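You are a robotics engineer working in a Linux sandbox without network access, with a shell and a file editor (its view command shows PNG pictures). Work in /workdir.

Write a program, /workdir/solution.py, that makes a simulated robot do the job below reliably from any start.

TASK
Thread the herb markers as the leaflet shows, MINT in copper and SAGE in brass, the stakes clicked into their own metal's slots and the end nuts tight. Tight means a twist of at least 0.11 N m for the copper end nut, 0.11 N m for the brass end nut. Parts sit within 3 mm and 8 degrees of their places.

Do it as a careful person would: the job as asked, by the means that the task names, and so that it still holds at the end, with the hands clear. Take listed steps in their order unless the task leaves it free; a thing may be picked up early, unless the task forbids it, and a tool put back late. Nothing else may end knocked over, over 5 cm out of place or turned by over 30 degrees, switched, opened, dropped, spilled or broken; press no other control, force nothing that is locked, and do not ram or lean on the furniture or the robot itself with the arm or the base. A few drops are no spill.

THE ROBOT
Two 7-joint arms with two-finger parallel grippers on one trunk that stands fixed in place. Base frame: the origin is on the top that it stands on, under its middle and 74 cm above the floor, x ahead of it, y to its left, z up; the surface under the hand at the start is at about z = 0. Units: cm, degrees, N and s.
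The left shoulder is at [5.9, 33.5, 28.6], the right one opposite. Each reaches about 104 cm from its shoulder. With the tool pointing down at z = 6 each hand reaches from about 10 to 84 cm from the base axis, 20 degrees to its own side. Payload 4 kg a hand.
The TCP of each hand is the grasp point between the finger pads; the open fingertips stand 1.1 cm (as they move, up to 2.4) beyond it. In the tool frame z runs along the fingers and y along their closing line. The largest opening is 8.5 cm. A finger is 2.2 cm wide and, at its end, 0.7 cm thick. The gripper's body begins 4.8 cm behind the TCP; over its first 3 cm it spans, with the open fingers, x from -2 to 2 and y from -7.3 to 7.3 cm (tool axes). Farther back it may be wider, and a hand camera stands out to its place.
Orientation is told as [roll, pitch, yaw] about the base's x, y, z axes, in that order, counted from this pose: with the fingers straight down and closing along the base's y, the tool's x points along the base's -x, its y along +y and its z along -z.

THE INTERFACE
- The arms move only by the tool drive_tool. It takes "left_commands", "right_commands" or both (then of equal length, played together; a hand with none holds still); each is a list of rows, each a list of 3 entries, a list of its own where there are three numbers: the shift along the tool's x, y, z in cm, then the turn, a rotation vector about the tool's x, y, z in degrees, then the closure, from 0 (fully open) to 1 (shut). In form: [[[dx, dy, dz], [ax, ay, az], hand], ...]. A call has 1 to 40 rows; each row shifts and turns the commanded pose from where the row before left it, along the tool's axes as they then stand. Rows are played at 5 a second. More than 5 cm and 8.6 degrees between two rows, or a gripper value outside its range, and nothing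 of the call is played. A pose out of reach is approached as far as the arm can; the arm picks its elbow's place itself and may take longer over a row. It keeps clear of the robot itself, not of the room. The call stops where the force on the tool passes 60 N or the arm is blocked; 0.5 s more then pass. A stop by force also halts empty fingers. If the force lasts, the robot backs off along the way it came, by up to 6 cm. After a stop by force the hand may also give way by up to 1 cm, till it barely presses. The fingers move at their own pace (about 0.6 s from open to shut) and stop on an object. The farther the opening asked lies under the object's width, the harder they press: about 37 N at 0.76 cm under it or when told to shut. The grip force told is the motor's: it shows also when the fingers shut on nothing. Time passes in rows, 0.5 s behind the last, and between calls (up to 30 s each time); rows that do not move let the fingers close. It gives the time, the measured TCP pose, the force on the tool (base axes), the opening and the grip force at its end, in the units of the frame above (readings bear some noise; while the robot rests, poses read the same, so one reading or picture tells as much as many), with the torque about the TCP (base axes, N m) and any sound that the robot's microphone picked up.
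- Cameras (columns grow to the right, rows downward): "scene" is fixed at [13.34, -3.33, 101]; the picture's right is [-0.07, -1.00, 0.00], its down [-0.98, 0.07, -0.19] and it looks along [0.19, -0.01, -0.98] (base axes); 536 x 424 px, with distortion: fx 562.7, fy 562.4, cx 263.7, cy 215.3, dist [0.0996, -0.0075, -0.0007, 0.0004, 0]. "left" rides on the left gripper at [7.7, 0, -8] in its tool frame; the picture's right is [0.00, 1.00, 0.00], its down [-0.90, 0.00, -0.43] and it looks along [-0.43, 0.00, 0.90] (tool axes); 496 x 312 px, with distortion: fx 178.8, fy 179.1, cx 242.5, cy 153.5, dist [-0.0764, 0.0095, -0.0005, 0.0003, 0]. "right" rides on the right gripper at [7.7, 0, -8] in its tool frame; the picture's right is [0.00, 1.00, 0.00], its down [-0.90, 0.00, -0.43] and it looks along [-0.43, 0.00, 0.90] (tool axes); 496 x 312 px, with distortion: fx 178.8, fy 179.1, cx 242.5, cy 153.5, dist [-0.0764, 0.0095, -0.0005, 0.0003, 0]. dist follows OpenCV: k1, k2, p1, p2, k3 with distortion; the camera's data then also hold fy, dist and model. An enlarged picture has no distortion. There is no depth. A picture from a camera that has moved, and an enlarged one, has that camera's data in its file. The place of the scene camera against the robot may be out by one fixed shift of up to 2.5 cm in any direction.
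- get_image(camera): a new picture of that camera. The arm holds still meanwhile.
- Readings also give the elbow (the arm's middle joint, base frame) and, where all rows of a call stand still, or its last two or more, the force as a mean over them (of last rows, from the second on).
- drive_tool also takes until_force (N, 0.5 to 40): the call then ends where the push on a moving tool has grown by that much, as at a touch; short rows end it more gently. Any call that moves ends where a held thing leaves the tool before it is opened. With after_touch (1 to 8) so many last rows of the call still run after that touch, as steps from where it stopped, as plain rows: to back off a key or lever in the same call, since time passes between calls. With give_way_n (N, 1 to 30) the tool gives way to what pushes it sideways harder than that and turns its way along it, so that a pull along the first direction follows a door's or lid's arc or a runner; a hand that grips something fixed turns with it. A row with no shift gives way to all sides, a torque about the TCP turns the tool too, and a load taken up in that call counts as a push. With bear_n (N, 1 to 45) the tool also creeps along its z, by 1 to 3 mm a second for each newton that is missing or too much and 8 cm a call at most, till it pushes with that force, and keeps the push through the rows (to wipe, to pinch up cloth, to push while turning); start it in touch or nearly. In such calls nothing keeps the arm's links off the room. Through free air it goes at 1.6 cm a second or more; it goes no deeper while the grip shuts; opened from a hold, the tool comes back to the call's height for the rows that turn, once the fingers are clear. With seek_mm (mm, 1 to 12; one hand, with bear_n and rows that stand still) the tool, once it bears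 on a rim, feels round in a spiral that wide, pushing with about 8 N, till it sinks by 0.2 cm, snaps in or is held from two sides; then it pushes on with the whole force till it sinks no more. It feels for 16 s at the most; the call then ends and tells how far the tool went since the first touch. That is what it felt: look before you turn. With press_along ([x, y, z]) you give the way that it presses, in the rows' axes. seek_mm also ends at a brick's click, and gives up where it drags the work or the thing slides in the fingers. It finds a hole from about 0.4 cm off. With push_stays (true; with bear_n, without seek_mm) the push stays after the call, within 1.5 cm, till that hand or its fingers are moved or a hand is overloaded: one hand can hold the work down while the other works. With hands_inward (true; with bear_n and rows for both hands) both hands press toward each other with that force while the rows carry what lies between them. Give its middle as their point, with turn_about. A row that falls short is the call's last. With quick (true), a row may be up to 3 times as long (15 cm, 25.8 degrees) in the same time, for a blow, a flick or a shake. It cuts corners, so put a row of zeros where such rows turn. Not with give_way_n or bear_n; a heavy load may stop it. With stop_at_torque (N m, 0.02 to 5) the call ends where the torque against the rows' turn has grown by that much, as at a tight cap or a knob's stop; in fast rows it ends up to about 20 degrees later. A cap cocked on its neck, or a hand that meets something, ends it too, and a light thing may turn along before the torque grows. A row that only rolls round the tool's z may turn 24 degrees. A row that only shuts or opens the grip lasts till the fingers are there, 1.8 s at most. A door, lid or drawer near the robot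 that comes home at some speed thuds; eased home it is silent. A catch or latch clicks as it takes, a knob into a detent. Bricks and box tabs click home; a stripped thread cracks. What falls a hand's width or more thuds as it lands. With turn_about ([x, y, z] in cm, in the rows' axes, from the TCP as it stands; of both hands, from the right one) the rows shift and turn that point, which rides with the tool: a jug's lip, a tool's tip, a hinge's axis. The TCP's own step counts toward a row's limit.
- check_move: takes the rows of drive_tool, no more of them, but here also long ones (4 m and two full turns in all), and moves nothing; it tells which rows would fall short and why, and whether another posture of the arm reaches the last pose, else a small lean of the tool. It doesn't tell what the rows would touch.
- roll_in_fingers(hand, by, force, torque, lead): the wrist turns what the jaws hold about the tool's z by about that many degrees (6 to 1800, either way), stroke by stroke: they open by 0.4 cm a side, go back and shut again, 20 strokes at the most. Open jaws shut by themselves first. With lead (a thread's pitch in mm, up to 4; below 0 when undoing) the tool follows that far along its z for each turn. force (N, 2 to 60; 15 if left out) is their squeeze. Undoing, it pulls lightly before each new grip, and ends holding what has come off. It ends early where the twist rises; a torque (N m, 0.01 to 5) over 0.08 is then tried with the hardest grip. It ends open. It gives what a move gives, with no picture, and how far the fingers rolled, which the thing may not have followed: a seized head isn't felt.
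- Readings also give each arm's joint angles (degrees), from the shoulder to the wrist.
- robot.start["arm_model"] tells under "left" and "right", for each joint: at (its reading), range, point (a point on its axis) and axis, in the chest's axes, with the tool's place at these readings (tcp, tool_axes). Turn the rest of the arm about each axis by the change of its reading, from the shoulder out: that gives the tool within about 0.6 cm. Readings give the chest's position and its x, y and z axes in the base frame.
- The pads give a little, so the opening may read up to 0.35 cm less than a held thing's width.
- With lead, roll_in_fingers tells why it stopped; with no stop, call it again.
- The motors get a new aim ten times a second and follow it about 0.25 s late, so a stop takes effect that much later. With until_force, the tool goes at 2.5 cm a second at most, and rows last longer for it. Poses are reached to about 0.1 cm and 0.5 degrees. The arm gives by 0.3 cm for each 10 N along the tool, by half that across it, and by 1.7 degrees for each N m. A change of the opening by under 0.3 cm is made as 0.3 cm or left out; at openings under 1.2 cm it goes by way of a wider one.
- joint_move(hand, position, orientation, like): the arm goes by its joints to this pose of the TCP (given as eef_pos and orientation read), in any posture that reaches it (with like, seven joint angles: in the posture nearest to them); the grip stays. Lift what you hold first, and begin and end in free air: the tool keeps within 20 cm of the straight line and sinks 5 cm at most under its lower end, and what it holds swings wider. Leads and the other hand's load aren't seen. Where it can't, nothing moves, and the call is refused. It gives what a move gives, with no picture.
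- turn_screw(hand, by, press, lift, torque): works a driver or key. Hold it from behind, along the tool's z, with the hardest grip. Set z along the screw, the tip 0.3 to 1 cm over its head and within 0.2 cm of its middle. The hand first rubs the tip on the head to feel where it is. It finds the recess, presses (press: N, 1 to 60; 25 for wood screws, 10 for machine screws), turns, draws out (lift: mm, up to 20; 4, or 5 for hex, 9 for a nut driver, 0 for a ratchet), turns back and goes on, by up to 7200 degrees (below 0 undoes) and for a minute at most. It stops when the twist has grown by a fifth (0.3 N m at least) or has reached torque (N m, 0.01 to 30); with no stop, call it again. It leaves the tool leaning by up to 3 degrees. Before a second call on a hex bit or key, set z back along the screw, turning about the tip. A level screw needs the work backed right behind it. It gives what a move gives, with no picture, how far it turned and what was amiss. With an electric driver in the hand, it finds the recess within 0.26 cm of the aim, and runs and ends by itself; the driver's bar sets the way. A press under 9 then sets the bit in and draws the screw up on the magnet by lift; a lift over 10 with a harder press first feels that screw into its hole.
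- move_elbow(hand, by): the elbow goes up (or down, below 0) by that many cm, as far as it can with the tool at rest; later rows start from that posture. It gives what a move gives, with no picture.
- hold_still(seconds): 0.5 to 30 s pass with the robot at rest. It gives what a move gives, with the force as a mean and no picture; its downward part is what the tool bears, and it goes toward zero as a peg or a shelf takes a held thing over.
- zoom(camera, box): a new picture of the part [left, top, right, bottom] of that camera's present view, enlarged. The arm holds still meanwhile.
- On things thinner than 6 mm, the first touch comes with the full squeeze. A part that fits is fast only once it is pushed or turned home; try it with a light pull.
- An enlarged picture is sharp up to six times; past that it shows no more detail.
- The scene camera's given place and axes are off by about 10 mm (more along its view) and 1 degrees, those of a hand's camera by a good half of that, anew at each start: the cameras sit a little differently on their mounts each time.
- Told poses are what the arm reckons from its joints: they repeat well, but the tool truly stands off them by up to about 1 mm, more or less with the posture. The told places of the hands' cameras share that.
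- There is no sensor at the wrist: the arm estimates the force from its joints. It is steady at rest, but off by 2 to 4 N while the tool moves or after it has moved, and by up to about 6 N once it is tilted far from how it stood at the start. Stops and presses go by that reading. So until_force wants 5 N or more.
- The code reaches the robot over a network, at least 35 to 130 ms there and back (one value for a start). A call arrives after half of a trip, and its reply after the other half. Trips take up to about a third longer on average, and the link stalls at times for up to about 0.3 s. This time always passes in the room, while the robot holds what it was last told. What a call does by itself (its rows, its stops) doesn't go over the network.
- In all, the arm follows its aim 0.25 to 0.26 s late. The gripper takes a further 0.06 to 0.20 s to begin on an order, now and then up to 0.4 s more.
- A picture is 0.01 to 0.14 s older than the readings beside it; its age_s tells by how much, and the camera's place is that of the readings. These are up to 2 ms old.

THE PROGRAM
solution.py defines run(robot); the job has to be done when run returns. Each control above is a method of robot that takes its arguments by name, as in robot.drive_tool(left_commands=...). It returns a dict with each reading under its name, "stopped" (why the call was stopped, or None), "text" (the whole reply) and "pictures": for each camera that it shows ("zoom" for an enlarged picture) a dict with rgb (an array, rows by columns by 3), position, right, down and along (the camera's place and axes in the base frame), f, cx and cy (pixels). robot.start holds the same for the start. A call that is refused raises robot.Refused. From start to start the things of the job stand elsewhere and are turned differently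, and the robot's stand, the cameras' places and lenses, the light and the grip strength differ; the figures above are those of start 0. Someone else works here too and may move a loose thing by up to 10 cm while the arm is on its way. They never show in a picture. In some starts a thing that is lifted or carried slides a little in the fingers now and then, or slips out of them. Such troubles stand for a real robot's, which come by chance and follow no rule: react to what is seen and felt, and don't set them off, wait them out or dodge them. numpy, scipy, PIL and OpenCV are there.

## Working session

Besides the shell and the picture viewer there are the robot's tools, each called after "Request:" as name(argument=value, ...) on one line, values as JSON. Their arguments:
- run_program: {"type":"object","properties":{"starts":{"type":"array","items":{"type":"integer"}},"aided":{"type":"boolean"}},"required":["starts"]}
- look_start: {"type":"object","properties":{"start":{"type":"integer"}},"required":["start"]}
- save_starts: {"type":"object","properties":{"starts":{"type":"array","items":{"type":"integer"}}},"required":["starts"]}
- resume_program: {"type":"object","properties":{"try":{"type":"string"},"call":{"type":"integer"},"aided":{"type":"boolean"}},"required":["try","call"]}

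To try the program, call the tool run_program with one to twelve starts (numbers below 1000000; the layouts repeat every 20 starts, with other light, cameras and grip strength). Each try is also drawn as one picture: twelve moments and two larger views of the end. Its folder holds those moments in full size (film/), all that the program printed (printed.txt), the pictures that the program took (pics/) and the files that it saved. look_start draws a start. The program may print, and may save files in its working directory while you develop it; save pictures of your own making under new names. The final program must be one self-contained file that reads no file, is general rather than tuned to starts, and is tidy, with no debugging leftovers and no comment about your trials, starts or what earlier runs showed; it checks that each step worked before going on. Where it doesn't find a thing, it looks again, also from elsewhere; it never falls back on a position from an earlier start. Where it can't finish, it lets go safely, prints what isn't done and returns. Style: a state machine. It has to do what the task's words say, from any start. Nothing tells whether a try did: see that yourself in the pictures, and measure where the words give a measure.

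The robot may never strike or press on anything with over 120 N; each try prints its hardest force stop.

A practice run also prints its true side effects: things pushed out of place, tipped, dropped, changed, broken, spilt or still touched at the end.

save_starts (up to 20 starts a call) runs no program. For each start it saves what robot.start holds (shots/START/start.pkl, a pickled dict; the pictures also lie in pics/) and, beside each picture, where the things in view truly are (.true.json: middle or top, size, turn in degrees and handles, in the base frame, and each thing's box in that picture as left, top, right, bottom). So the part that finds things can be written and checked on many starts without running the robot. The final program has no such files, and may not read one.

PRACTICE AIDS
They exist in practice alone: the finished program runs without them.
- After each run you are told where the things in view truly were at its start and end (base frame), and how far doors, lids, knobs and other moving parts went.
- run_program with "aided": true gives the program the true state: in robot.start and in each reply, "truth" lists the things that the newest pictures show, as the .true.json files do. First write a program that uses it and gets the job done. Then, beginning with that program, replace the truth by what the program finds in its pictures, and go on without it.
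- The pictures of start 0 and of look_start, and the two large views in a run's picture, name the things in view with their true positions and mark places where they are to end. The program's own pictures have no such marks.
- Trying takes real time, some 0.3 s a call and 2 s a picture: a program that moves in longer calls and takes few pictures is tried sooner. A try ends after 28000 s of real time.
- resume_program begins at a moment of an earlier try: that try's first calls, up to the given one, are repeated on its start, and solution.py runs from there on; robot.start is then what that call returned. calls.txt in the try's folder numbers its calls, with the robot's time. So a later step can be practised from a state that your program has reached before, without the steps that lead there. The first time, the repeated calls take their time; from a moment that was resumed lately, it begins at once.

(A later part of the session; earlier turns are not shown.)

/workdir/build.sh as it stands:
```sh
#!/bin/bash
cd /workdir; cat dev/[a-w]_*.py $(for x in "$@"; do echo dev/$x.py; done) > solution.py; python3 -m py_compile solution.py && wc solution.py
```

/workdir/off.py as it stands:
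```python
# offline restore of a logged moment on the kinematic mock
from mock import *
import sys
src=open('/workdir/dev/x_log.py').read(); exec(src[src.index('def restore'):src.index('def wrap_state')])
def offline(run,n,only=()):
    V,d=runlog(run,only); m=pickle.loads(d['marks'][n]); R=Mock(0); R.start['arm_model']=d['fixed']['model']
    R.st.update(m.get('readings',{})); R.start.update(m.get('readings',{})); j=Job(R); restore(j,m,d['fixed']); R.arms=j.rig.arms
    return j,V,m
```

```bash
cd /workdir && ./build.sh && cat mock.py | head -60 && time python3 t53.py 2>&1 | cut -c1-400
```

```text
  2298  13935 115112 solution.py
# kinematic stand-in for the robot (dev only)
from lib import *
class Mock:
    class Refused(Exception): pass
    def __init__(s,start):
        s.start=pickle.load(open(f'/workdir/shots/{start}/start.pkl','rb')); s.st=dict(s.start)
        s.truth=pickle.load(open(f'/workdir/data/{start}.pkl','rb'))['truth'] if start!=2 else {}
        s.start['truth']=list(s.truth.values())
        chest=pose(np.array(s.st["chest axes"]).T,s.st["chest position"]); s.arms={h:Arm(s.st["arm_model"][h],chest) for h in HANDS}; s.t=0; s.n=0
        s.mount={h:inverse(s.tool(h))@camera_pose(s.start['pictures'][h]) for h in HANDS}
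    def tool(s,h): return pose(Rotation.from_euler("xyz",s.st[h+"_orientation"],degrees=True).as_matrix()@DOWN,s.st[h+"_eef_pos"])
    def put(s,h,T,q):
        s.st[h+'_eef_pos']=T[:3,3].tolist(); s.st[h+'_orientation']=Rotation.from_matrix(T[:3,:3]@DOWN).as_euler('xyz',degrees=True).tolist(); s.st[h+'_joint angles']=list(q)
    def reply(s,**k): s.n+=1; return {**s.st,'stopped':None,'text':'','time_s':s.t,**k}
    def joint_move(s,hand,position,orientation,like):
        s.t+=1+np.abs(np.array(like)-s.st[hand+'_joint angles']).max()/19
        s.put(hand,pose(Rotation.from_euler("xyz",orientation,degrees=True).as_matrix()@DOWN,position),like); return s.reply()
    def drive_tool(s,left_commands=None,right_commands=None,**o):
        for h,rows in (('left',left_commands),('right',right_commands)):
            if not rows: continue
            assert len(rows)<=40
            T=s.tool(h); s.t+=.5+len(rows)/5
            for d,a,c in rows:
                assert np.linalg.norm(d)<=5 and (np.linalg.norm(a)<=8.6 or (abs(a[0])+abs(a[1])<1e-9 and abs(a[2])<=24)) and 0<=c<=1,(d,a,c)
                T=T@nudge(np.r_[d,np.radians(a)])
            Q=s.arms[h].postures(T,np.arange(-80,100,2.)); q=Q[np.argmin(np.abs(Q-s.st[h+'_joint angles']).sum(1))]
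            s.put(h,T,q); s.st[h+'_finger_gap']=8.5*(1-c) if c<.99 else 1.8
        return s.reply()
    def zoom(s,camera,box):
        C=s.tool(camera)@s.mount[camera]
        return s.reply(pictures={'zoom':dict(rgb=np.random.randint(0,255,(312,496,3)).astype(np.uint8),position=C[:3,3],right=C[:3,0],down=C[:3,1],along=C[:3,2],f=179.,cx=248,cy=156)})
    def get_image(s,camera): return s.reply(truth=list(s.truth.values()))
    def hold_still(s,seconds): return s.reply()
    def roll_in_fingers(s,**k): return s.reply()
021_start21 133 PICK_PART jig [27.62 -6.19  7.4 ] z[0. 0. 1.] head -97.6
FAIL right from [ 21.04 -11.26  14.81] z[-0.26 -0.01 -0.97] head -0.3 [ -3.  30. -63. 123.  18.  53. -71.] 
   to [ 21.14 -16.75   8.72] z[ 0.   -0.17 -0.98] head 90.1 [  6.  40. -69. 137.  53.  54. -26.] 
   other [40.01 39.96 32.03] z[ 0. -0. -1.] head -119.8 
   h:copper 3.3 | h:copper 3.2 | h:copper 2.4 | h:copper 1.7 | h:copper 1.0 | h:copper 0.5 | h:copper 0.3 | h:copper 0.5 | h:copper 1.1 | h:copper 2.0 | h:jig 2.6 | h:jig 2.3
   there is no free way for the right arm
021_start21 487 SET_DOWN jig [27.59 -6.17  7.4 ] z[0. 0. 1.] head -97.7
FAIL left from [37.42  6.48 10.02] z[ 0.17 -0.3  -0.94] head 119.8 [-11.  42. -64. 127.  76.  31. 133.] 
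   to [ 46.23 -28.     9.46] z[ 0.82 -0.   -0.57] head -0.0 [  67.   67.  -22.   63.   85.   71. -121.] 
   other [ 40.05 -39.97  32.04] z[ 0.  0. -1.] head -120.0 
   h:brass 5.6 | h:leaflet 3.4 | h:leaflet 0.9 | h:leaflet -1.5 | h:leaflet -3.6 | h:leaflet -5.3 | h:leaflet -6.5 | h:leaflet -5.0 | h:leaflet -2.8 | h:leaflet -0.5 | h:leaflet 3.5 | a:robot 4.2
   there is no free way for the left arm
021_start25 474 SET_DOWN jig [25.13 -1.92  7.4 ] z[-0.  0.  1.] head 127.7
FAIL left from [36.33  8.75  9.92] z[-0.17 -0.3  -0.94] head 60.2 [ 23.  30.   0. 116. -32.  41. -58.] 
   to [ 46.06 -29.98   9.31] z[ 0.87 -0.   -0.5 ] head -0.0 [  70.   71.  -21.   58.   89.   74. -121.] 
   other [ 39.97 -39.99  31.98] z[-0. -0. -1.] head -60.1 
   h:leaflet 5.3 | h:leaflet 4.0 | h:leaflet 2.6 | h:leaflet 1.1 | h:leaflet -0.2 | h:leaflet -1.3 | h:leaflet -2.9 | h:leaflet -4.8 | h:leaflet -6.0 | h:leaflet -4.7 | h:leaflet 0.8 | a:robot 2.6
   there is no free way for the left arm
021_start24 200 PICK_PART jig [ 29.76 -10.66   7.4 ] z[ 0. -0.  1.] head -16.0
FAIL right from [ 44.35 -33.04  13.19] z[ 0.  0. -1.] head -0.0 [-34.  33. -49. 112.  32.  50. -32.] 
   to [ 47.99 -39.99   8.71] z[-0.  0. -1.] head 0.0 [-40.  42. -46. 107.  40.  49. -27.] 
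   other [40.01 40.03 32.  ] z[-0.  0. -1.] head -90.1 
   h:leaflet 3.5 | h:leaflet 4.0 | h:leaflet 4.2 | h:leaflet 4.1 | h:workspace 3.8 | h:workspace 3.5 | h:workspace 3.1 | h:workspace 2.8 | h:workspace 2.5 | h:workspace 2.2 | h:workspace 1.9 | h:workspace 1.7
   there is no free way for the right arm
021_start22 466 PICK_PART jig [23.44 -5.38  7.4 ] z[0. 0. 1.] head 43.2
FAIL left from [14.81  6.32  9.97] z[-0.5   0.   -0.87] head 180.0 [ 27.  35. -28. 121. -11.  47. 135.] 
   to [-1.32 14.76  6.18] z[ 0.77 -0.29 -0.57] head -20.5 [138.  59. -35. 128.  52.  76. 157.] 
   other [ 39.99 -40.03  32.03] z[ 0.  0. -1.] head -30.1 
   h:robot 5.7 | h:robot 1.6 | h:robot -1.5 | h:robot 0.9 | a:robot -0.8 | a:robot -7.0 | a:robot -8.5 | a:robot -7.9 | a:robot -8.1 | a:robot -2.1 | h:spot 2.5 | h:workspace 3.4
   there is no free way for the left arm
021_start22 488 PICK_PART jig [23.47 -5.34  7.4 ] z[0. 0. 1.] head 43.1
FAIL left from [14.8   6.39  9.97] z[-0.5   0.   -0.87] head 179.9 [ 27.  35. -28. 121. -11.  47. 135.] 
   to [-1.3  14.77  6.18] z[ 0.77 -0.29 -0.57] head -20.5 [138.  59. -35. 128.  52.  76. 157.] 
   other [ 39.99 -40.03  32.03] z[ 0.  0. -1.] head -30.1 
   h:robot 5.7 | h:robot 1.6 | h:robot -1.5 | h:robot 0.9 | a:robot -0.8 | a:robot -7.0 | a:robot -8.5 | a:robot -7.9 | a:robot -8.1 | a:robot -2.1 | h:spot 2.5 | h:workspace 3.4
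   there is no free way for the left arm
real	0m16.823s
user	0m16.391s
sys	0m0.391s
```

```bash
cd /workdir && grep -h "roll_in_fingers\|== TIGHTEN" runs/021_start{8,20,29,24}/trace.txt | cut -c1-260 | sed 's/head pan[^|]*|//'; sed -n 1,60p dev/g_shapes.py
```

```text
== TIGHTEN after #544 t=1000 : copper end nut on the copper stake
  #550 t=1068 roll_in_fingers right {'by': 720, 'force': 15, 'torque': 0.17, 'lead': 0.8} -> [25.07  8.55 20.07] z[-0.01 -0.01 -1.  ] yaw 180 gap 2.61 F[-0.5  0.4 -1.6] fingers rolled: 720.0 | strokes: 6
  #551 t=1126 roll_in_fingers right {'by': 720, 'force': 15, 'torque': 0.17, 'lead': 0.8} -> [25.07  8.56 19.91] z[-0.01 -0.01 -1.  ] yaw 180 gap 2.61 F[ 0.9  0.8 -1.6] fingers rolled: 720.0 | strokes: 6
  #552 t=1168 roll_in_fingers right {'by': 720, 'force': 15, 'torque': 0.17, 'lead': 0.8} -> [25.15  8.53 19.96] z[-0.02 -0.01 -1.  ] yaw 110 gap 2.61 F[ 0.9 -0.2 -0.9] fingers rolled: 466.0 | strokes: 5 | stopped: the twist at the wrist rose to the torque ask
== TIGHTEN after #577 t=1211 : brass end nut on the brass stake
  #583 t=1280 roll_in_fingers right {'by': 720, 'force': 15, 'torque': 0.17, 'lead': 0.8} -> [33.77  6.37 19.9 ] z[-0. -0. -1.] yaw -180 gap 2.57 F[ 0.3  1.1 -0.5] fingers rolled: 720.0 | strokes: 6
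  #584 t=1339 roll_in_fingers right {'by': 720, 'force': 15, 'torque': 0.17, 'lead': 0.8} -> [33.89  6.38 19.74] z[-0.02 -0.01 -1.  ] yaw 180 gap 2.61 F[ 0.5  0.6 -0.8] fingers rolled: 720.0 | strokes: 6
  #585 t=1381 roll_in_fingers right {'by': 720, 'force': 15, 'torque': 0.17, 'lead': 0.8} -> [33.9   6.35 19.65] z[-0.01 -0.01 -1.  ] yaw 154 gap 2.51 F[-1.3  1.  -1.6] fingers rolled: 435.0 | strokes: 5 | stopped: the twist at the wrist rose to the torque ask
== TIGHTEN after #415 t=756 : copper end nut on the copper stake
  #420 t=820 roll_in_fingers right {'by': 720, 'force': 15, 'torque': 0.17, 'lead': 0.8} -> [34.24 -6.3  20.  ] z[ 0.   -0.01 -1.  ] yaw -180 gap 2.52 F[-1.4  0.4 -0.9] fingers rolled: 720.0 | strokes: 6
  #421 t=878 roll_in_fingers right {'by': 720, 'force': 15, 'torque': 0.17, 'lead': 0.8} -> [34.27 -6.3  19.88] z[ 0.01 -0.01 -1.  ] yaw 180 gap 2.48 F[0.2 1.9 1. ] fingers rolled: 720.0 | strokes: 6
  #422 t=920 roll_in_fingers right {'by': 720, 'force': 15, 'torque': 0.17, 'lead': 0.8} -> [34.25 -6.31 19.74] z[ 0.01 -0.02 -1.  ] yaw 158 gap 2.52 F[-0.8  0.5  1.6] fingers rolled: 430.0 | strokes: 5 | stopped: the twist at the wrist rose to the torque aske
== TIGHTEN after #469 t=994 : brass end nut on the brass stake
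  #475 t=1064 roll_in_fingers right {'by': 720, 'force': 15, 'torque': 0.17, 'lead': 0.8} -> [43.24 -6.13 19.88] z[-0.01 -0.   -1.  ] yaw 150 gap 2.59 F[-1.   1.3 -0.3] fingers rolled: 720.0 | strokes: 6
  #476 t=1124 roll_in_fingers right {'by': 720, 'force': 15, 'torque': 0.17, 'lead': 0.8} -> [43.25 -6.12 19.7 ] z[-0.01 -0.01 -1.  ] yaw 150 gap 2.52 F[0.1 0.7 0.3] fingers rolled: 720.0 | strokes: 6
  #477 t=1166 roll_in_fingers right {'by': 720, 'force': 15, 'torque': 0.17, 'lead': 0.1} -> [43.3  -6.13 19.54] z[-0.02 -0.   -1.  ] yaw 108 gap 2.52 F[ 0.2  0.9 -0.7] fingers rolled: 460.0 | strokes: 5 | stopped: the twist at the wrist rose to the torque ask
== TIGHTEN after #452 t=777 : copper end nut on the copper stake
  #457 t=842 roll_in_fingers right {'by': 720, 'force': 15, 'torque': 0.17, 'lead': 0.8} -> [24.66 -0.62 20.03] z[-0.01 -0.01 -1.  ] yaw 180 gap 2.59 F[ 0.7  2.  -0.6] fingers rolled: 720.0 | strokes: 6
  #458 t=899 roll_in_fingers right {'by': 720, 'force': 15, 'torque': 0.17, 'lead': 0.8} -> [24.69 -0.63 19.85] z[-0.01 -0.01 -1.  ] yaw 180 gap 2.59 F[ 1.7  0.3 -0.6] fingers rolled: 720.0 | strokes: 6
  #459 t=949 roll_in_fingers right {'by': 720, 'force': 15, 'torque': 0.17, 'lead': 0.8} -> [24.66 -0.63 19.71] z[-0.01 -0.01 -1.  ] yaw -111 gap 2.59 F[ 1.4  0.8 -0.2] fingers rolled: 461.0 | strokes: 6 | stopped: the twist at the wrist rose to the torque ask
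== TIGHTEN after #507 t=1036 : brass end nut on the brass stake
  #512 t=1100 roll_in_fingers right {'by': 720, 'force': 15, 'torque': 0.17, 'lead': 0.8} -> [33.18 -3.57 20.02] z[-0.01 -0.   -1.  ] yaw 180 gap 2.57 F[1.7 0.  0.2] fingers rolled: 720.0 | strokes: 6
  #513 t=1153 roll_in_fingers right {'by': 720, 'force': 15, 'torque': 0.17, 'lead': 0.8} -> [33.15 -3.6  19.86] z[-0.  0. -1.] yaw -0 gap 2.59 F[0.5 0.5 0. ] fingers rolled: 720.0 | strokes: 5
  #514 t=1212 roll_in_fingers right {'by': 720, 'force': 15, 'torque': 0.17, 'lead': 0.8} -> [33.2  -3.65 19.64] z[-0. -0. -1.] yaw 129 gap 2.51 F[ 1.1  2.4 -1.3] fingers rolled: 464.0 | strokes: 6 | stopped: the twist at the wrist rose to the torque asked for
== TIGHTEN after #482 t=845 : copper end nut on the copper stake
  #487 t=910 roll_in_fingers right {'by': 720, 'force': 15, 'torque': 0.17, 'lead': 0.8} -> [ 34.07 -11.91  19.91] z[-0.01  0.   -1.  ] yaw 150 gap 2.52 F[ 1.8 -0.5 -1. ] fingers rolled: 720.0 | strokes: 5
  #488 t=967 roll_in_fingers right {'by': 720, 'force': 15, 'torque': 0.17, 'lead': 0.8} -> [ 34.11 -11.95  19.7 ] z[-0.02  0.01 -1.  ] yaw 150 gap 2.52 F[2.2 0.5 1. ] fingers rolled: 720.0 | strokes: 6
  #489 t=1009 roll_in_fingers right {'by': 720, 'force': 15, 'torque': 0.17, 'lead': 0.1} -> [ 34.12 -11.91  19.61] z[-0.01  0.01 -1.  ] yaw 101 gap 2.52 F[1.8 0.9 0.3] fingers rolled: 435.0 | strokes: 5 | stopped: the twist at the wrist rose to the torque ask
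== TIGHTEN after #543 t=1097 : brass end nut on the brass stake
  #548 t=1163 roll_in_fingers right {'by': 720, 'force': 15, 'torque': 0.17, 'lead': 0.8} -> [25.33 -9.25 19.55] z[ 0.  0. -1.] yaw 180 gap 2.59 F[ 1.9 -0.7  0.1] fingers rolled: 720.0 | strokes: 6
  #549 t=1220 roll_in_fingers right {'by': 720, 'force': 15, 'torque': 0.17, 'lead': 0.1} -> [25.35 -9.23 19.4 ] z[ 0. -0. -1.] yaw 180 gap 2.52 F[ 1.3  0.  -0.8] fingers rolled: 720.0 | strokes: 6
  #550 t=1282 roll_in_fingers right {'by': 720, 'force': 15, 'torque': 0.17, 'lead': 0.1} -> [25.26 -9.2  19.38] z[ 0.01 -0.01 -1.  ] yaw 172 gap 2.48 F[3.  0.4 0.2] fingers rolled: 605.0 | strokes: 7
  #551 t=1307 roll_in_fingers right {'by': 720, 'force': 15, 'torque': 0.17, 'lead': 0.1} -> [25.3  -9.19 19.41] z[ 0.01 -0.   -1.  ] yaw -142 gap 2.59 F[ 2.  -0.3 -0.2] fingers rolled: 113.0 | strokes: 4 | stopped: the twist at the wrist rose to the torque as


# ---------------------------------------------------------------- the things of the kit

WORDS = {"copper": "MINT", "brass": "SAGE"}
JIG_TOP, SLOT_OFFSET = 7.4, 4.5
BLADE, COLLAR, ROD_TIP = 6.2, 1.2, 10.4


def jig_shape():
    """The top of the jig; x runs along the slots."""
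    edges = [rectangle(7.985, 3.18, step=0.53)]
    for side, half in itertools.product((1, -1), ((1.977, 1.576), (0.77, 0.2))):
        edges.append(rectangle(*half, middle=(side * SLOT_OFFSET, 0), step=0.23))
    return Shape(edges)


def stake_shape():
    """From the collar's underside, z runs up the rod and x across the blade."""
    width, thick = 0.69, 0.11
    out, end = turn(Y, np.linspace(90, 270, 11)) @ Z, (width - BLADE) * Z
    edges = [ring(0.89, COLLAR - 0.12, (1, 0), (0.7, 0.7)), ring(0.78, COLLAR, (0, 1))]
    for face in (Y, -Y):
        edges += [crease(width * side + thick * face - 0.1 * Z, width * side + thick * face + end, face, side, 0.37)
                  for side in (X, -X)]
        edges.append(np.hstack([end + thick * face + width * out, np.cross(Y, out), np.tile(face, (len(out), 1)), out]))
    collar, arc = [(0.6, 0), (0.78, 0), (0.86, 0.03), (0.89, 0.13), (0.89, 0.45)], np.radians([0, 25, 50, 75, 89])
    skins = [lathe(collar + [(0.89, 0.75), (0.89, COLLAR - 0.12)]),
             lathe([(0.24, z) for z in np.linspace(COLLAR + 0.5, ROD_TIP - 0.5, 18)]),
             lathe(np.column_stack([0.25 * np.cos(arc), ROD_TIP - 0.25 + 0.25 * np.sin(arc)]), 8),
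             np.array([np.hstack([end + y * Y + width * out, out]) for y in np.linspace(-0.07, 0.07, 8)])]
    return Shape(edges, skins, [Block.between((-0.6, -0.6, 0.08), (0.6, 0.6, 1.0))])


def cube_shape(holes):
    edges = [ring(0.31, side * 0.9, (0, side), count=12) for side in holes]
    for a, b in itertools.combinations(np.vstack([np.eye(3), -np.eye(3)]), 2):
        if a @ b == 0:
            along = 0.8 * np.cross(a, b)
            edges.append(crease(0.88 * (a + b) - along, 0.88 * (a + b) + along, a, b, 0.22))
    return Shape(edges)


def glass_shape():
    heights = np.linspace(-1, 1, 7)
    edges = [edge for side in (1, -1) for edge in (ring(0.715, side * 0.62, (0, side), (0.87, 0.5 * side), 24),
                                                   ring(0.3, side * 0.62, (0, side), count=14))]
    return Shape(edges, [lathe(np.column_stack([0.925 - 0.16 * heights ** 2, 0.62 * heights]))])


def nut_shape():
    arc = np.radians(np.linspace(20, 88, 7))
    skins = [lathe([(0.81, z) for z in np.linspace(-0.9, 0.24, 7)]),
             lathe(np.column_stack([0.77 * np.cos(arc), 0.28 + 0.645 * np.sin(arc)]))]
    return Shape([ring(0.82, -0.9, (0, -1), (1, 0), 24), ring(0.81, 0.24, (1, 0), (0.6, 0.8), 24)], skins,
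                 [Block.between((-0.55, -0.55, -0.8), (0.55, 0.55, 0.55))])


JIG, STAKE, GLASS, NUT = jig_shape(), stake_shape(), glass_shape(), nut_shape()
CUBE, PLAIN_CUBE = cube_shape((1, -1)), cube_shape(())
```

```bash
cd /workdir && cat dev/j_parts.py
```

```text
# ---------------------------------------------------------------- telling the small parts apart

def oval(half_x, half_y, first, last):
    angles = np.radians(np.linspace(first, last, 15))
    return [*zip(half_x * np.cos(angles), half_y * np.sin(angles))]


STROKES = {
    "M": [[(-.45, -.45), (-.42, .45), (0, -.45), (.42, .45), (.45, -.45)]],
    "I": [[(0, -.45), (0, .45)]],
    "N": [[(-.35, -.45), (-.34, .45), (.34, -.45), (.35, .45)]],
    "T": [[(-.37, .44), (.37, .44)], [(0, .44), (0, -.45)]],
    "S": [[(.31, .3), (.2, .43), (0, .46), (-.21, .41), (-.3, .25), (-.21, .1), (.25, -.04), (.35, -.22), (.26, -.4),
           (0, -.46), (-.24, -.41), (-.35, -.28)]],
    "A": [[(-.41, -.45), (0, .47), (.41, -.45)], [(-.27, -.17), (.27, -.17)]],
    "G": [oval(.41, .45, 40, 320) + [(.42, -.28), (.42, -.05), (.1, -.05)]],
    "E": [[(.33, .44), (-.32, .44), (-.32, -.44), (.36, -.44)], [(-.32, 0), (.3, 0)]],
    "O": [oval(.42, .45, 0, 360)],
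    "R": [[(-.38, -.45), (-.38, .44), (.1, .44), (.28, .37), (.33, .2), (.27, .04), (.1, -.04), (-.38, -.04)],
          [(.08, -.04), (.36, -.45)]],
    "hole": [oval(.2, .2, 0, 360), [(-.1, 0), (.1, 0)]],
}
DARK_MARKS = ("I", "N", "A", "O", "hole")
FACE_STEPS = np.linspace(-0.77, 0.77, 18)
FACES = [(X, Z), (Y, Z), (-X, Z), (-Y, Z), (Z, X), (-Z, X)]
FACE_POINTS = np.array([0.9 * out + grid(-FACE_STEPS, FACE_STEPS) @ [up, np.cross(up, out)] for out, up in FACES])
UPENDINGS = [swing(Z, out).round() for out, _ in FACES]


def pattern(mark, blur):
    """A face's brightness at its sample points, with a mean of nought."""
    canvas = np.zeros((201, 201), np.uint8)
    cv2.polylines(canvas, [np.int32(np.round(100 + np.array(line) * (100, -100))) for line in STROKES[mark]], False, 255, 19)
    ink = sample(cv2.GaussianBlur(np.float32(canvas), (0, 0), 100 * blur), 100 + 100 * grid(FACE_STEPS, FACE_STEPS)[:, ::-1])
    return unit(ink - ink.mean()) * (-1 if mark in DARK_MARKS else 1)


PATTERNS = {mark: pattern(mark, 0.06) for mark in STROKES}
OUTSIDE_HOLE = np.interp(np.linalg.norm(grid(FACE_STEPS, FACE_STEPS), axis=1), (0.3, 0.45), (0.4, 1))


def faces_seen(frame, views):
    """Each view with a face of the cube that it shows, and that face's share of all that is shown."""
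    rows = []
    for view, (k, (out, _)) in itertools.product(views, enumerate(FACES)):
        facing = unit(carry(inverse(frame), view.place) - 0.9 * out) @ out
        if facing > 0.17 and view.shows(carry(frame, FACE_POINTS[k, ::5])).mean() > 0.8:
            rows.append((view, k, np.sqrt(facing)))
    return [(view, k, weight / sum(row[2] for row in rows)) for view, k, weight in rows]


def face_misses(frames, faces, letter):
    """For each pose of a lettered cube, what its marks leave unexplained in the colours of its faces."""
    rows = []
    for view, k, weight in faces:
        colours = view.colours(FACE_POINTS[k] @ frames[:, :3, :3].transpose(0, 2, 1) + frames[:, None, :3, 3])
        colours = colours - colours.mean(axis=1, keepdims=True)
        colours /= np.sqrt((colours ** 2).sum(axis=(1, 2), keepdims=True) + 500)
        mark = PATTERNS[letter if k < 4 else "hole"]
        ink = unit(np.maximum(mark @ colours, 0) + 1e-6)
        heed = np.sqrt(weight / 2) * (1 if k < 4 else OUTSIDE_HOLE[:, None])
        rows.append((heed * (colours - mark[:, None] * ink[:, None])).reshape(len(frames), -1))
    return np.hstack(rows) if rows else np.ones((len(frames), 1))


def align_cube(frame, views, letter, moves, rounds):
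    """Moves a cube by the given small moves till its marks lie on the pictures'; gives its pose and match."""
    faces = faces_seen(frame, views)

    def moved(amounts):
        steps, frames = amounts @ moves, np.tile(frame, (len(amounts), 1, 1))
        frames[:, :3, :3] = Rotation.from_rotvec(steps[:, 3:], degrees=True).as_matrix() @ frame[:3, :3]
        frames[:, :3, 3] += steps[:, :3]
        return frames

    for _ in range(rounds):
        misses = face_misses(moved(np.vstack([np.zeros(len(moves)), np.eye(len(moves)), -np.eye(len(moves))])), faces, letter)
        slopes = np.subtract(*np.split(misses[1:], 2)) / 2
        step = np.linalg.solve(slopes @ slopes.T + 2e-4 * np.eye(len(moves)), -slopes @ misses[0])
        frames = moved(np.outer((0, 0.5, 1, 2, 4), step))
        matches = 1 - (face_misses(frames, faces, letter) ** 2).sum(axis=1)
        frame = frames[matches.argmax()]
        if matches.max() - matches[0] < 3e-4:
            break
    return frame, float(matches.max())


def read_cube(views, seeds, letters, moves):
    """The letter, pose and match of the cube that fits best, starting from poses of its bare outline."""
    found = [(letter, seed @ pose(upending), 0) for seed in seeds for upending in UPENDINGS for letter in letters]
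    for keep, rounds in ((len(found), 2), (8, 4), (3, 10)):
        found = sorted(((letter, *align_cube(frame, views, letter, moves, rounds)) for letter, frame, _ in found[:keep]),
                       key=lambda row: -row[2] - 0.01 * row[1][2, 2])
    return found[0]


def tint_of(rgb):
    """A colour as a point whose angle is its hue and whose distance from nought is its strength."""
    red, green, blue = np.log(np.asarray(rgb) + 6)
    return np.array([red - (green + blue) / 2, 0.866 * (green - blue)])


def tint_at(views, point):
    discs = [shrunk(view, point, 0.7, 0.07).rgb for view in views]
    band = np.abs(np.hypot(*(np.indices(discs[0].shape[:2]) - len(discs[0]) // 2)) - 7.5) < 2
    return tint_of(np.median(np.vstack([disc[band] for disc in discs]), axis=0))


class Kind:
    """A sort of small part. Its frame lies in its middle, with z up its hole."""

    def __init__(self, name, shape, hue, strength, letter=None):
        self.name, self.shape, self.hue, self.strength, self.letter = name, shape, hue, strength, letter
        self.half, self.radius, self.hold = {CUBE: (0.9, 0.9, 0.2), GLASS: (0.6, 0.92, 0.3), NUT: (0.9, 0.84, 0.6)}[shape]
        self.reversible = shape is GLASS or letter in ("I", "N", "O")

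    def unlike(self, tint):
        along, across = turn(Z, -self.hue)[:2, :2] @ tint - (self.strength, 0)
        return float(np.hypot(along / (0.08 + 0.22 * self.strength), across / (0.07 + 0.05 * self.strength)))

    def depth(self, up):
        """How far the part reaches below its middle, with the way up given in its own axes."""
        up = np.abs(up)
        if self.letter:
            return self.half * up.sum(axis=-1)
        return self.half * up[..., 2] + self.radius * np.hypot(up[..., 0], up[..., 1])

    def righted(self, frame, up):
        """The frame, turned over if the part looks the same both ways and its z then comes nearer to up."""
        return frame @ pose(turn(X, 180)) if self.reversible and frame[:3, 2] @ up < 0 else frame


CUBES = {letter: Kind(f"{letter} bead", CUBE, hue, strength, letter) for letter, hue, strength in (
    ("M", 0, 0.73), ("A", 35, 0.93), ("I", 54, 1.0), ("G", 131, 0.53), ("T", 179, 0.84), ("E", 217, 0.75),
    ("S", 271, 0.54), ("N", 323, 0.34), ("O", 0, 0.0), ("R", 217, 0.1))}
GLASS_BEAD = Kind("glass bead", GLASS, 127, 0.26)
NUTS = {"copper": Kind("copper end nut", NUT, 25, 0.7), "brass": Kind("brass end nut", NUT, 50, 0.83)}
KINDS = [*CUBES.values(), GLASS_BEAD, *NUTS.values()]


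def tiltings(tilts, step):
    """Rotations that tip z by each of the angles in all directions, about a step apart."""
    return [turn(turn(Z, side) @ X, tilt) for tilt in tilts
            for side in np.linspace(0, 360, max(int(360 * np.sin(np.radians(tilt)) / step), 1), endpoint=False)]


LEVEL_CUBES = list(turn(Z, np.arange(0, 90, 4.5)))
TIPPED_CUBES = [tip @ spin for tip in tiltings((22, 33, 44), 11) for spin in turn(Z, np.arange(0, 90, 10.0))]
LYING_ROUNDS, TIPPED_ROUNDS = tiltings([90], 10), tiltings((25, 35, 45, 60), 10)
FREE_MOVES = np.diag([0.03, 0.03, 0.05, 2, 2, 2])
LEVEL_MOVES = FREE_MOVES[[0, 1, 2, 5]]
CUBE_MATCH, ROUND_MATCH = 0.78, 0.42


def recognise(views, point, tint, floors):
    """The kind and pose of the part near a point and whether it lies level, or None if there is no such thing.

    Floors are the heights of what it may lie on; where there are several, it may lean from one on to another.
    """
    kinds = sorted(KINDS, key=lambda kind: kind.unlike(tint))[:3]
    small = [shrunk(view, point, 3.0, 0.04) for view in views]

    def seeds(shape, rotations, rise, level, most):
        return [seed for floor in (floors if level else floors[:1]) for seed in search_plane(
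            shape, views, point[:2] - 2.8, point[:2] + 2.8, floor + rise, rotations, 0.06, most, 0.2)]

    def cube(level):
        starts = seeds(PLAIN_CUBE, LEVEL_CUBES, 0.85, True, 3) if level else seeds(PLAIN_CUBE, TIPPED_CUBES, 1.2, False, 6)
        letter, frame, match = read_cube(small, starts, [kind.letter for kind in kinds if kind.letter],
                                         LEVEL_MOVES if level else FREE_MOVES)
        return match - CUBE_MATCH - 0.03 * (not level), CUBES[letter], frame, level

    def round_part(level):
        kind, lean = next(kind for kind in kinds if not kind.letter), 0.01 if level else 8
        starts = (seeds(kind.shape, [np.eye(3)], kind.half, True, 2) + seeds(kind.shape, LYING_ROUNDS, kind.radius, True, 2)
                  if level else seeds(kind.shape, TIPPED_ROUNDS, kind.half + 0.35, False, 4))
        frame, match = best_fit(kind.shape, starts, views, (0.3, 0.3, 0.15, lean, lean, 8), (0.1, 0.07, 0.05, 0.04), np.eye(3))
        kind = min((other for other in KINDS if other.shape is kind.shape),
                   key=lambda other: other.unlike(tint_at(views, frame[:3, 3])))
        return match - ROUND_MATCH - 0.1 * (not level), kind, frame, level

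    for reader in [cube] + [round_part] * any(not kind.letter for kind in kinds):
        found = reader(True)
        if len(floors) > 1 or found[0] < 0.05:
            found = max(found, reader(False), key=lambda row: row[0])
        if found[0] > 0 and found[1].unlike(tint_at(views, found[2][:3, 3])) < 3.5:
            return found[1:]
    return None


def follow(kind, frame, view):
    """The part's pose, if the view shows it close to a pose and at the same height."""
    shifts, turns = np.arange(-0.5, 0.51, 0.05), np.arange(-6, 7, 3) if kind.letter else [0]
    found = search_steps(kind.shape, [frame], view, grid(shifts, shifts, [0], [0], [0], turns), pose(place=frame[:3, 3]))
    found, share = fit(kind.shape, found, [view], (0.1, 0.1, 0.02, 0.01, 0.01, 3), (0.08, 0.05, 0.04), np.eye(3))
    return found if share > 0.35 and kind.unlike(tint_at([view], found[:3, 3])) < 6 else None


def in_fingers(kind, frame, view, leeway):
    """The pose of a held part. Unless it seems to have shifted by over the leeway, it is taken not to have slid."""
    axes = view.tool[:3, :3]
    steady, steady_share = fit(kind.shape, frame, [view], (0.2, 0.04, 0.01, 0.01, 0.01, 0.01), (0.15, 0.1, 0.06, 0.04, 0.03), axes)
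    steps = grid(np.arange(-0.96, 1, 0.04), [0], np.arange(-0.9, 1, 0.1), [0], np.arange(-30, 33, 5), [0])
    seed = search_steps(kind.shape, [frame], view, steps, pose(axes, frame[:3, 3]), 2.6, 0.03)
    sight = unit(seed[:3, 3] - view.place)
    slid, share = best_fit(kind.shape, [shifted(seed, far * sight) for far in (-0.6, -0.3, 0, 0.3, 0.6)], [view],
                           (0.2, 0.04, 0.2, 0.5, 3, 0.5), (0.06, 0.04, 0.03), axes)
    if max(share, steady_share) < 0.35:
        return None
    still = np.linalg.norm((steady - frame)[:3, 3]) < leeway
    alike = np.linalg.norm(np.cross((slid - steady)[:3, 3], sight)) < 0.08 and turn_between(slid, steady) < 8
    return steady if (still and alike) or steady_share > share - (0.2 if still else -0.02) else slid


# ---------------------------------------------------------------- the stakes

LYING, ON_RAILS = np.column_stack([Y, Z, X]), 2.8
STAKE_SKIN = np.vstack([grid((-0.3, 0.3), [0], np.linspace(-5.5, -0.6, 12)), grid((-0.5, 0.5), [0], (0.3, 0.6, 0.9)),
                        grid([0], [0], np.linspace(2, 9, 12))])
STAKE_ENDS = np.outer((-BLADE, ROD_TIP), Z)


def metal_of(frame, views):
    return "copper" if yellowness(np.vstack([view.colours(carry(frame, STAKE_SKIN)) for view in views])) < 0.5 else "brass"


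def lying_stakes(views, low, high, height, yaws, cm_per_pixel, most):
    """Likely poses of stakes at a height. On the rails their blades lie flat; lower down they may have rolled."""
    spins = (0,) if height == ON_RAILS else (0, 60, 120)
    return [seed for spin in spins for seed in search_plane(
        STAKE, views, low, high, height, turn(Z, yaws) @ LYING @ turn(Z, spin), cm_per_pixel, most, 2.5)]


def stakes_in(view, low, high, wanted, heights):
    """The poses of the stakes that lie in a view, by their metals."""
    stakes = {}
    for height in heights:
        if not set(wanted) <= set(stakes):
            found = [fit(STAKE, seed, [view], (0.5, 0.5, 0.5, 0.01, 0.01, 3), (0.3, 0.2, 0.2), np.eye(3))
                     for seed in lying_stakes([view], low, high, height, np.arange(0, 360, 3), 0.17, 5)]
            for frame, share in sorted(found, key=lambda pair: -pair[1]):
                if share * view.shows(carry(frame, STAKE_SKIN)).mean() > 0.7:
                    stakes.setdefault(metal_of(frame, [view]), frame)
    return {metal: frame for metal, frame in stakes.items() if metal in wanted}


def locate_stake(metal, guess, views):
    """The exact pose of a lying stake from close views, or None."""
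    yaws, middle = heading(guess[:3, 2]) + np.arange(-6, 6.1, 1.5), guess[:2, 3]
    found = [fit(STAKE, seed, views, (0.5, 1, 0.5, 6, 3, 15), (0.3, 0.2, 0.1, 0.05)) for height in (ON_RAILS, 1.7, 0.9)
             for seed in lying_stakes(views, middle - 11, middle + 11, height, yaws, 0.1, 2)]
    found = [(frame, share) for frame, share in found if share > 0.45 and metal_of(frame, views) == metal]
    return max(found, key=lambda pair: pair[1])[0] if found else None


def offered_stake(frame, giver_view, taker_view):
    """The pose of a stake that is held by its collar, as both hands' cameras see it, or None."""
    collar, axes = carry(frame, Z * COLLAR / 2), giver_view.tool[:3, :3]
    shifts = np.arange(-0.8, 0.81, 0.1)
    steps = grid(shifts, [0], shifts, [0], np.arange(-20, 20.1, 0.5), [0])
    seed = search_steps(STAKE, [frame], taker_view, steps, pose(axes, collar), 8.0, 0.06)
    found, share = best_fit(STAKE, [frame, seed], [giver_view, taker_view], (0.3, 0.3, 0.3, 4, 4, 4), (0.2, 0.1, 0.06, 0.04),
                            about=collar)
    return found if share > 0.35 else None


def hanging_stake(frame, view):
    """The pose of a stake that is held by its rod, or None. It may have slid along the rod and swung between the pads."""
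    steps = grid([0], [0], np.arange(-0.6, 1.6, 0.1), [0], np.arange(-15, 15.1, 0.25), [0])
    pads = view.tool @ pose(place=0.5 * Z)
    seed = search_steps(STAKE, [frame], view, steps, pads, 4.5)
    found, share = best_fit(STAKE, [frame, seed], [view], (0.001, 0.02, 0.1, 0.5, 3, 8), (0.06, 0.04, 0.03, 0.02),
                            pads[:3, :3], pads[:3, 3])
    return found if share > 0.35 else None


def on_axis(kind, frame, view):
    """The pose of a part on its rod, or of a stake (no kind) in its slot, if the view shows it at or just above a pose."""
    shape, turns = (kind.shape, np.arange(-45, 45, 3) if kind.letter else [0]) if kind else (STAKE, [0])
    shifts = (-0.05, 0, 0.05)
    seed = search_steps(shape, [frame], view, grid(shifts, shifts, np.arange(-0.1, 0.8, 0.1), [0], [0], turns), frame)
    found, share = best_fit(shape, [seed, frame], [view], (0.03, 0.03, 0.1, 0.5, 0.5, 3), (0.08, 0.05, 0.04))
    coloured = kind is None or kind.unlike(tint_at([view], found[:3, 3])) < 6
    return found if share > 0.35 and coloured else None
```

```bash
cd /workdir && grep -h -B2 -A7 "left the tool" runs/021_start{0,22,26}/trace.txt | sed 's/head pan[^|]*|//' | cut -c1-250 | head -70
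```

```text
  #237 t=458 drive_tool left  -> [38.03 18.89 10.88] z[ 0.  0. -1.] yaw 81 gap 1.78 F[0.8 1.9 2.3] 
== THREAD after #237 t=458 : T bead on the copper stake
  #238 t=460 joint_move left  -> [39.3  16.05 12.4 ] z[ 0.   -0.01 -1.  ] yaw 82 gap 0.0 F[-0.1  1.8  2.7] stopped (left hand): the held thing left the tool; the commanded pose is now the measured one
  #239 t=461 joint_move left  -> [38.11 18.96 10.93] z[ 0. -0. -1.] yaw 81 gap 0.0 F[-0.2  3.6  1.4] 
  SETBACK the left arm did not get to its goal: stopped (left hand): the held thing left the tool; the commanded pose is now the measured one
== RECOVER after #239 t=461 : T bead on the copper stake
== SEARCH after #239 t=461 : T bead on the copper stake
  #240 t=467 joint_move left  -> [43.94 18.98 35.67] z[-0.19  0.   -0.98] yaw 0 gap 0.0 F[1.5 1.7 0.4] 
  #241 zoom left
    take_in: stakes {} spots (44,43 co) (43,16 O ) (43,11 R ) (37,15 A ) (35,28 S ) (32,12 G ) (32,16 N ) (31,-2 R ) (28,23 M ) (43,-19 co) (26,-28 br) (47,41 co) (43,47 S ) (43,45 N ) (39,17 T ) (34,7 I ) (43,-4 br) (35,-4 co)
== FIND_PART after #241 t=467 : T bead on the copper stake
  #242 t=472 joint_move left  -> [36.91 24.6  14.31] z[-0.  0. -1.] yaw 45 gap 0.0 F[-0.6  3.1  1.1] 
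--
  #419 t=752 drive_tool left  -> [12.01 13.59 10.24] z[-0.42  0.03 -0.91] yaw -4 gap 1.8 F[ 0.5 -2.1 -1. ] head pan, tilt: [-1.1, 66.9]
== SET_DOWN after #419 t=752 : S bead on the brass stake
  #420 t=754 joint_move left  -> [13.12  8.8  10.18] z[-0.43  0.02 -0.9 ] yaw -2 gap 0.0 F[ 0.2 -2.2 -0.6]  stopped (left hand): the held thing left the tool; the commanded pose is now the measured one
  #421 t=755 joint_move left  -> [12.02 13.56 10.19] z[-0.43  0.03 -0.9 ] yaw -4 gap 0.0 F[ 1.5 -0.2  1.3] head pan, tilt: [-1.1, 66.9]
  SETBACK the left arm did not get to its goal: stopped (left hand): the held thing left the tool; the commanded pose is now the measured one
== RECOVER after #421 t=755 : S bead on the brass stake
== SEARCH after #421 t=755 : S bead on the brass stake
  #422 t=759 joint_move left  -> [25.76 13.58 35.66] z[-0.19 -0.   -0.98] yaw 0 gap 0.0 F[ 0.4 -0.4  0.1] head pan, tilt: [-1.1, 66.9]
  #423 zoom left
    track_jig: moved 0.16910583626475167 share 0.91 [23.42 -5.45  7.4 ] z[0. 0. 1.] head 43.3
    take_in: stakes {} spots (32,52 S ) (32,41 O ) (32,-2 R ) (29,41 R ) (29,43 N ) (28,45 R ) (28,47 N ) (27,16 R ) (27,10 R ) (25,21 M ) (38,-47 gl) (30,-44 T ) (25,-47 gl) (21,-18 br) (21,-38 co) (27,-0 co) (26,-1 co) (26,-1 co) (19,-7 br)
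== FIND_PART after #423 t=759 : S bead on the brass stake
--
  #229 t=448 drive_tool left  -> [31.37 26.03 10.95] z[-0.  0. -1.] yaw 147 gap 1.79 F[-1.7  1.3 -0.4] 
== THREAD after #229 t=448 : T bead on the copper stake
  #230 t=450 joint_move left  -> [35.68 21.66 14.56] z[ 0.02  0.02 -1.  ] yaw 135 gap 0.0 F[ 0.5 -1.8  0.4] stopped (left hand): the held thing left the tool; the commanded pose is now the measured one
  #231 t=452 joint_move left  -> [31.28 26.05 10.93] z[-0. -0. -1.] yaw 147 gap 0.0 F[-1.8 -0.8 -1.3] 
  SETBACK the left arm did not get to its goal: stopped (left hand): the held thing left the tool; the commanded pose is now the measured one
== RECOVER after #231 t=452 : T bead on the copper stake
== SEARCH after #231 t=452 : T bead on the copper stake
  #232 t=461 joint_move left  -> [37.04 26.05 35.66] z[-0.19 -0.   -0.98] yaw 0 gap 0.0 F[-1.5  0.6 -1.7] 
  #233 zoom left
    take_in: stakes {} spots (42,41 N ) (39,43 co) (38,47 S ) (38,45 R ) (37,10 R ) (37,16 R ) (35,31 G ) (26,14 S ) (24,29 A ) (22,15 N ) (43,-45 T ) (42,-40 br) (38,-16 R ) (32,1 R ) (30,-32 co) (43,11 br) (31,5 N ) (30,-15 R ) (34,27 T ) (32,6 M )
== FIND_PART after #233 t=461 : T bead on the copper stake
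  #234 t=466 joint_move left  -> [31.33 34.87 14.28] z[-0. -0. -1.] yaw 45 gap 0.0 F[-1.4 -1.5  1.2] 
--
  #267 t=523 drive_tool left  -> [21.99  4.37 10.11] z[ 0.08 -0.15 -0.98] yaw -61 gap 1.79 F[-0.6  1.2  0.2] 
== SET_DOWN after #267 t=523 : T bead on the copper stake
  #268 t=530 joint_move left  -> [15.64 -2.96  9.3 ] z[-0.75 -0.43 -0.5 ] yaw 30 gap 0.0 F[-2.5  2.3  3.7] stopped (left hand): the held thing left the tool; the commanded pose is now the measured one
  #269 t=535 joint_move left  -> [21.94  4.31 10.11] z[ 0.08 -0.16 -0.98] yaw -62 gap 0.0 F[-0.3  0.8 -0.6] 
  SETBACK the left arm did not get to its goal: stopped (left hand): the held thing left the tool; the commanded pose is now the measured one
== RECOVER after #269 t=535 : T bead on the copper stake
== SEARCH after #269 t=535 : T bead on the copper stake
  #270 t=538 joint_move left  -> [27.9   4.06 35.67] z[-0.19 -0.   -0.98] yaw 0 gap 0.0 F[ 0.2  0.6 -1.4] 
  #271 zoom left
    track_jig: moved 0.13141974570694478 share 0.91 [35.1  -7.45  7.4 ] z[0. 0. 1.] head 82.6
    take_in: stakes {} spots (42,41 N ) (39,43 co) (38,47 S ) (38,45 R ) (37,10 R ) (37,16 R ) (35,31 G ) (26,14 S ) (24,29 A ) (22,15 N ) (43,-45 T ) (42,-40 br) (38,-16 R ) (32,1 R ) (30,-32 co) (43,11 br) (31,5 N ) (30,-15 R ) (36,-1 co) (41,10 br
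== FIND_PART after #271 t=538 : T bead on the copper stake
```

```bash
cd /workdir && python3 summ.py 021 | cut -c1-700
```

```text
021_start0: |CuSt |BrSt |gl |gl slid@162(THRE [0.12, -0.0, -0.35] 1.2) set_down@166 |E |T
   <#238 7] stopped (left hand): the held thing left the tool; the commanded pose is now the measured one>
   [THREAD@237: the left arm did not get to its goal: stopped (left hand): the held thing left the] search@239 |G |N |A |I slid@349(PICK [-0.03, 0.01, -0.29] 4.5) |S |M |CuNut |BrNut set_down@463 on_axisNone@492 recheck@495 on_axisNone@495 recheck@498 on_axisNone@498 recheck@501 on_axisNone@501
   [CHECK@501: not to be seen: brass end nut on the brass stake] search@504 unrec@506 search@510 unrec@512 search@517 unrec@523 search@527 unrec@530 unrec@535 search@545 unrec@547 unrec@552 unrec@558 search@563 unrec@566 unrec@570 unrec@575 unrec@580 unrec@586 unrec@591 search@597 unrec@601 unrec@605 unrec@610 unrec@615 unrec@621 search@626 unrec@629 unrec@634 unrec@639 unrec@644 unrec@654 search@659 unrec@661 unrec@665 unrec@670 unrec@676 unrec@681 unrec@685 unrec@690 unrec@695 search@702 unrec@705 unrec@710 unrec@715 unrec@720 unrec@728 unrec@733 unrec@737 unrec@742 unrec@747 search@752 unrec@755 unrec@761 unrec@765 unrec@770 unrec@776 search@781 unrec@783 search@788
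   peak MB 338 cpu 289
021_start8: |CuSt |BrSt |gl set_down@136 |gl set_down@180 |E set_down@226 set_down@245 |T set_down@289 |G |N |A |I |S set_down@446 |M |CuNut set_down@514 |BrNut on_axisNone@587 recheck@590 |
   peak MB 339 cpu 162
021_start20: |CuSt seek[-0.09,0.03,-6.32] |BrSt |gl |gl
   [PICK_PART@151: the fingers did not close on the glass bead] search@159 |E |T |G |N |A |I |S |M |CuNut |BrNut set_down@439 |
   peak MB 336 cpu 128
021_start21: |CuSt swung@60[-0.8, 0.2, 0.31] swung@60[0.05, 0.6, -0.37] |BrSt swung@106[-0.43, 0.11, 0.13] swung@106[0.05, 0.33, -0.26] |gl
   [PICK_PART@133: there is no free way for the right arm] search@134
   [PICK_PART@142: there is no free way for the right arm] search@143
   [PICK_PART@150: there is no free way for the right arm] search@151
   [PICK_PART@158: there is no free way for the right arm] search@159
   [PICK_PART@166: there is no free way for the right arm] search@167 |gl set_down@213 slid@213(SET_ [-0.11, -0.0, -0.24] 6.3) |E |T set_down@282 |G |N |A set_down@371 |I |S |M set_down@466 set_down@487
   [SET_DOWN@487: there is no free way for the left arm] set_down@487
   [SET_DOWN@487: there is no free way for the left arm] set_down@487
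   [SET_DOWN@487: there is no free way for the left arm] set_down@487
   [SET_DOWN@487: there is no free way for the left arm] set_down@487
   [SET_DOWN@487: there is no free way for the left arm] set_down@487
   [SET_DOWN@487: there is no free way for the left arm] set_down@487
   [SET_DOWN@487: there is no free way for the left arm] set_down@487 ... ere is no free way for the left arm] set_down@487
   [SET_DOWN@487: there is no free way for the left arm]
   [WITHDRAW@487: there is no free way for the left arm]
   [WITHDRAW@487: there is no free way for the left arm]
   [WITHDRAW@487: there is no free way for the left arm]
   peak MB 336 cpu 234
021_start22: |CuSt |BrSt |gl set_down@140 |gl set_down@183 |E |T set_down@253 set_down@275 |G slid@311(PICK [0.02, 0.02, -0.26] 10.7) |N |A |I |S
   [FIND_PART@405: the left arm finds no pose for its next move] search@405 set_down@419
   <#420 6] head pan, tilt: [-1.1, 66.9] | stopped (left hand): the held thing left the tool; the commanded pose is now the >
   [SET_DOWN@419: the left arm did not get to its goal: stopped (left hand): the held thing left the] search@421
   [FIND_PART@423: the left arm finds no pose for its next move] search@423 unrec@425 unrec@437 search@441
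   [FIND_PART@444: the left arm finds no pose for its next move] search@444 unrec@446 unrec@450 search@455 unrec@458
   [PICK_PART@466: there is no free way for the left arm] search@467 search@469 search@471
   [FIND_PART@473: the left arm finds no pose for its next move] search@473 search@475 unrec@478
   [PICK_PART@488: there is no free way for the left arm] search@489 search@491 search@493 unrec@495
   [FIND_PART@499: the left arm finds no pose for its next move] search@499 unrec@503 search@508 on_axisNone@534 recheck@537  ...  left arm finds no pose for its next move] search@564 search@566 unrec@569 unrec@574 unrec@579 unrec@583 search@587 unrec@589 search@593
   [FIND_PART@596: the left arm finds no pose for its next move] search@597
   [FIND_PART@599: the left arm finds no pose for its next move]
   peak MB 338 cpu 240
021_start24: |CuSt |BrSt |gl set_down@143 |gl set_down@189
   [PICK_PART@200: there is no free way for the right arm] search@201 |E |T |G set_down@288 |N |A |I |S set_down@403 |M |CuNut |BrNut set_down@506 on_axisNone@534 recheck@537 on_axisNone@537 recheck@540 |
   peak MB 337 cpu 153
021_start25: |CuSt |BrSt |gl set_down@138 |gl set_down@182 |E |T |G set_down@280 |N set_down@323 |A
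   [PICK_PART@358: the A bead is not where it was] search@361 |I |S |M set_down@455 set_down@474
   [SET_DOWN@474: there is no free way for the left arm] set_down@474
   [SET_DOWN@474: there is no free way for the left arm] set_down@474
   [SET_DOWN@474: there is no free way for the left arm] set_down@474
   [SET_DOWN@474: there is no free way for the left arm] set_down@474
   [SET_DOWN@474: there is no free way for the left arm] set_down@474
   [SET_DOWN@474: there is no free way for the left arm] set_down@474
   [SET_DOWN@474: there is no free way for the left arm] set_down@474
   [SET_DOWN@474: there is no free way for the left arm] set_down@474
   [SET_DOWN@474: there is no free way for the left arm] set_down@474
   [SET_DOWN@474: there is no free way for the left arm] set_down@474
   [SET_DOWN@474: there is no free way for the left arm] set_down@474
   [SET_DOWN@474: there is no free way for the left arm]
   [WITHDRAW@474: there is no free way for the left arm]
   [WITHDRAW@474: there is no free way for the left arm]
   [WITHDRAW@474: there is no free way for the left arm]
   peak MB 335 cpu 164
021_start26: |CuSt |BrSt |gl set_down@137 |gl |E |T
   <#230 4] stopped (left hand): the held thing left the tool; the commanded pose is now the measured one>
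   [THREAD@229: the left arm did not get to its goal: stopped (left hand): the held thing left the] search@231 set_down@247 set_down@267
   <#268 7] stopped (left hand): the held thing left the tool; the commanded pose is now the measured one>
   [SET_DOWN@267: the left arm did not get to its goal: stopped (left hand): the held thing left the] search@269
   [PICK_PART@275: there is no way to grasp the T bead] search@277
   [PICK_PART@284: there is no way to grasp the T bead] search@285
   [PICK_PART@292: there is no way to grasp the T bead] search@293
   [PICK_PART@300: there is no way to grasp the T bead] search@301
   [PICK_PART@308: there is no way to grasp the T bead] search@309
   [PICK_PART@316: there is no way to grasp the T bead] search@317
   [PICK_PART@324: there is no way to grasp the T bead] search@325
   [PICK_PART@332: there is no way to grasp the T bead] search@333
   [PICK_PART@340: there is no way to grasp the T bead] search@341
   [PICK_PART@348: there is no way to grasp the T bead]
   peak MB 336 cpu 185
021_start29: |CuSt |BrSt |gl |gl unrec@152 search@157 |E |T set_down@222 |G |N set_down@290 |A |I |S |M
   [PICK_PART@398: the M bead is not where it was] search@401 |CuNut |BrNut set_down@477 |
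   peak MB 338 cpu 142
```

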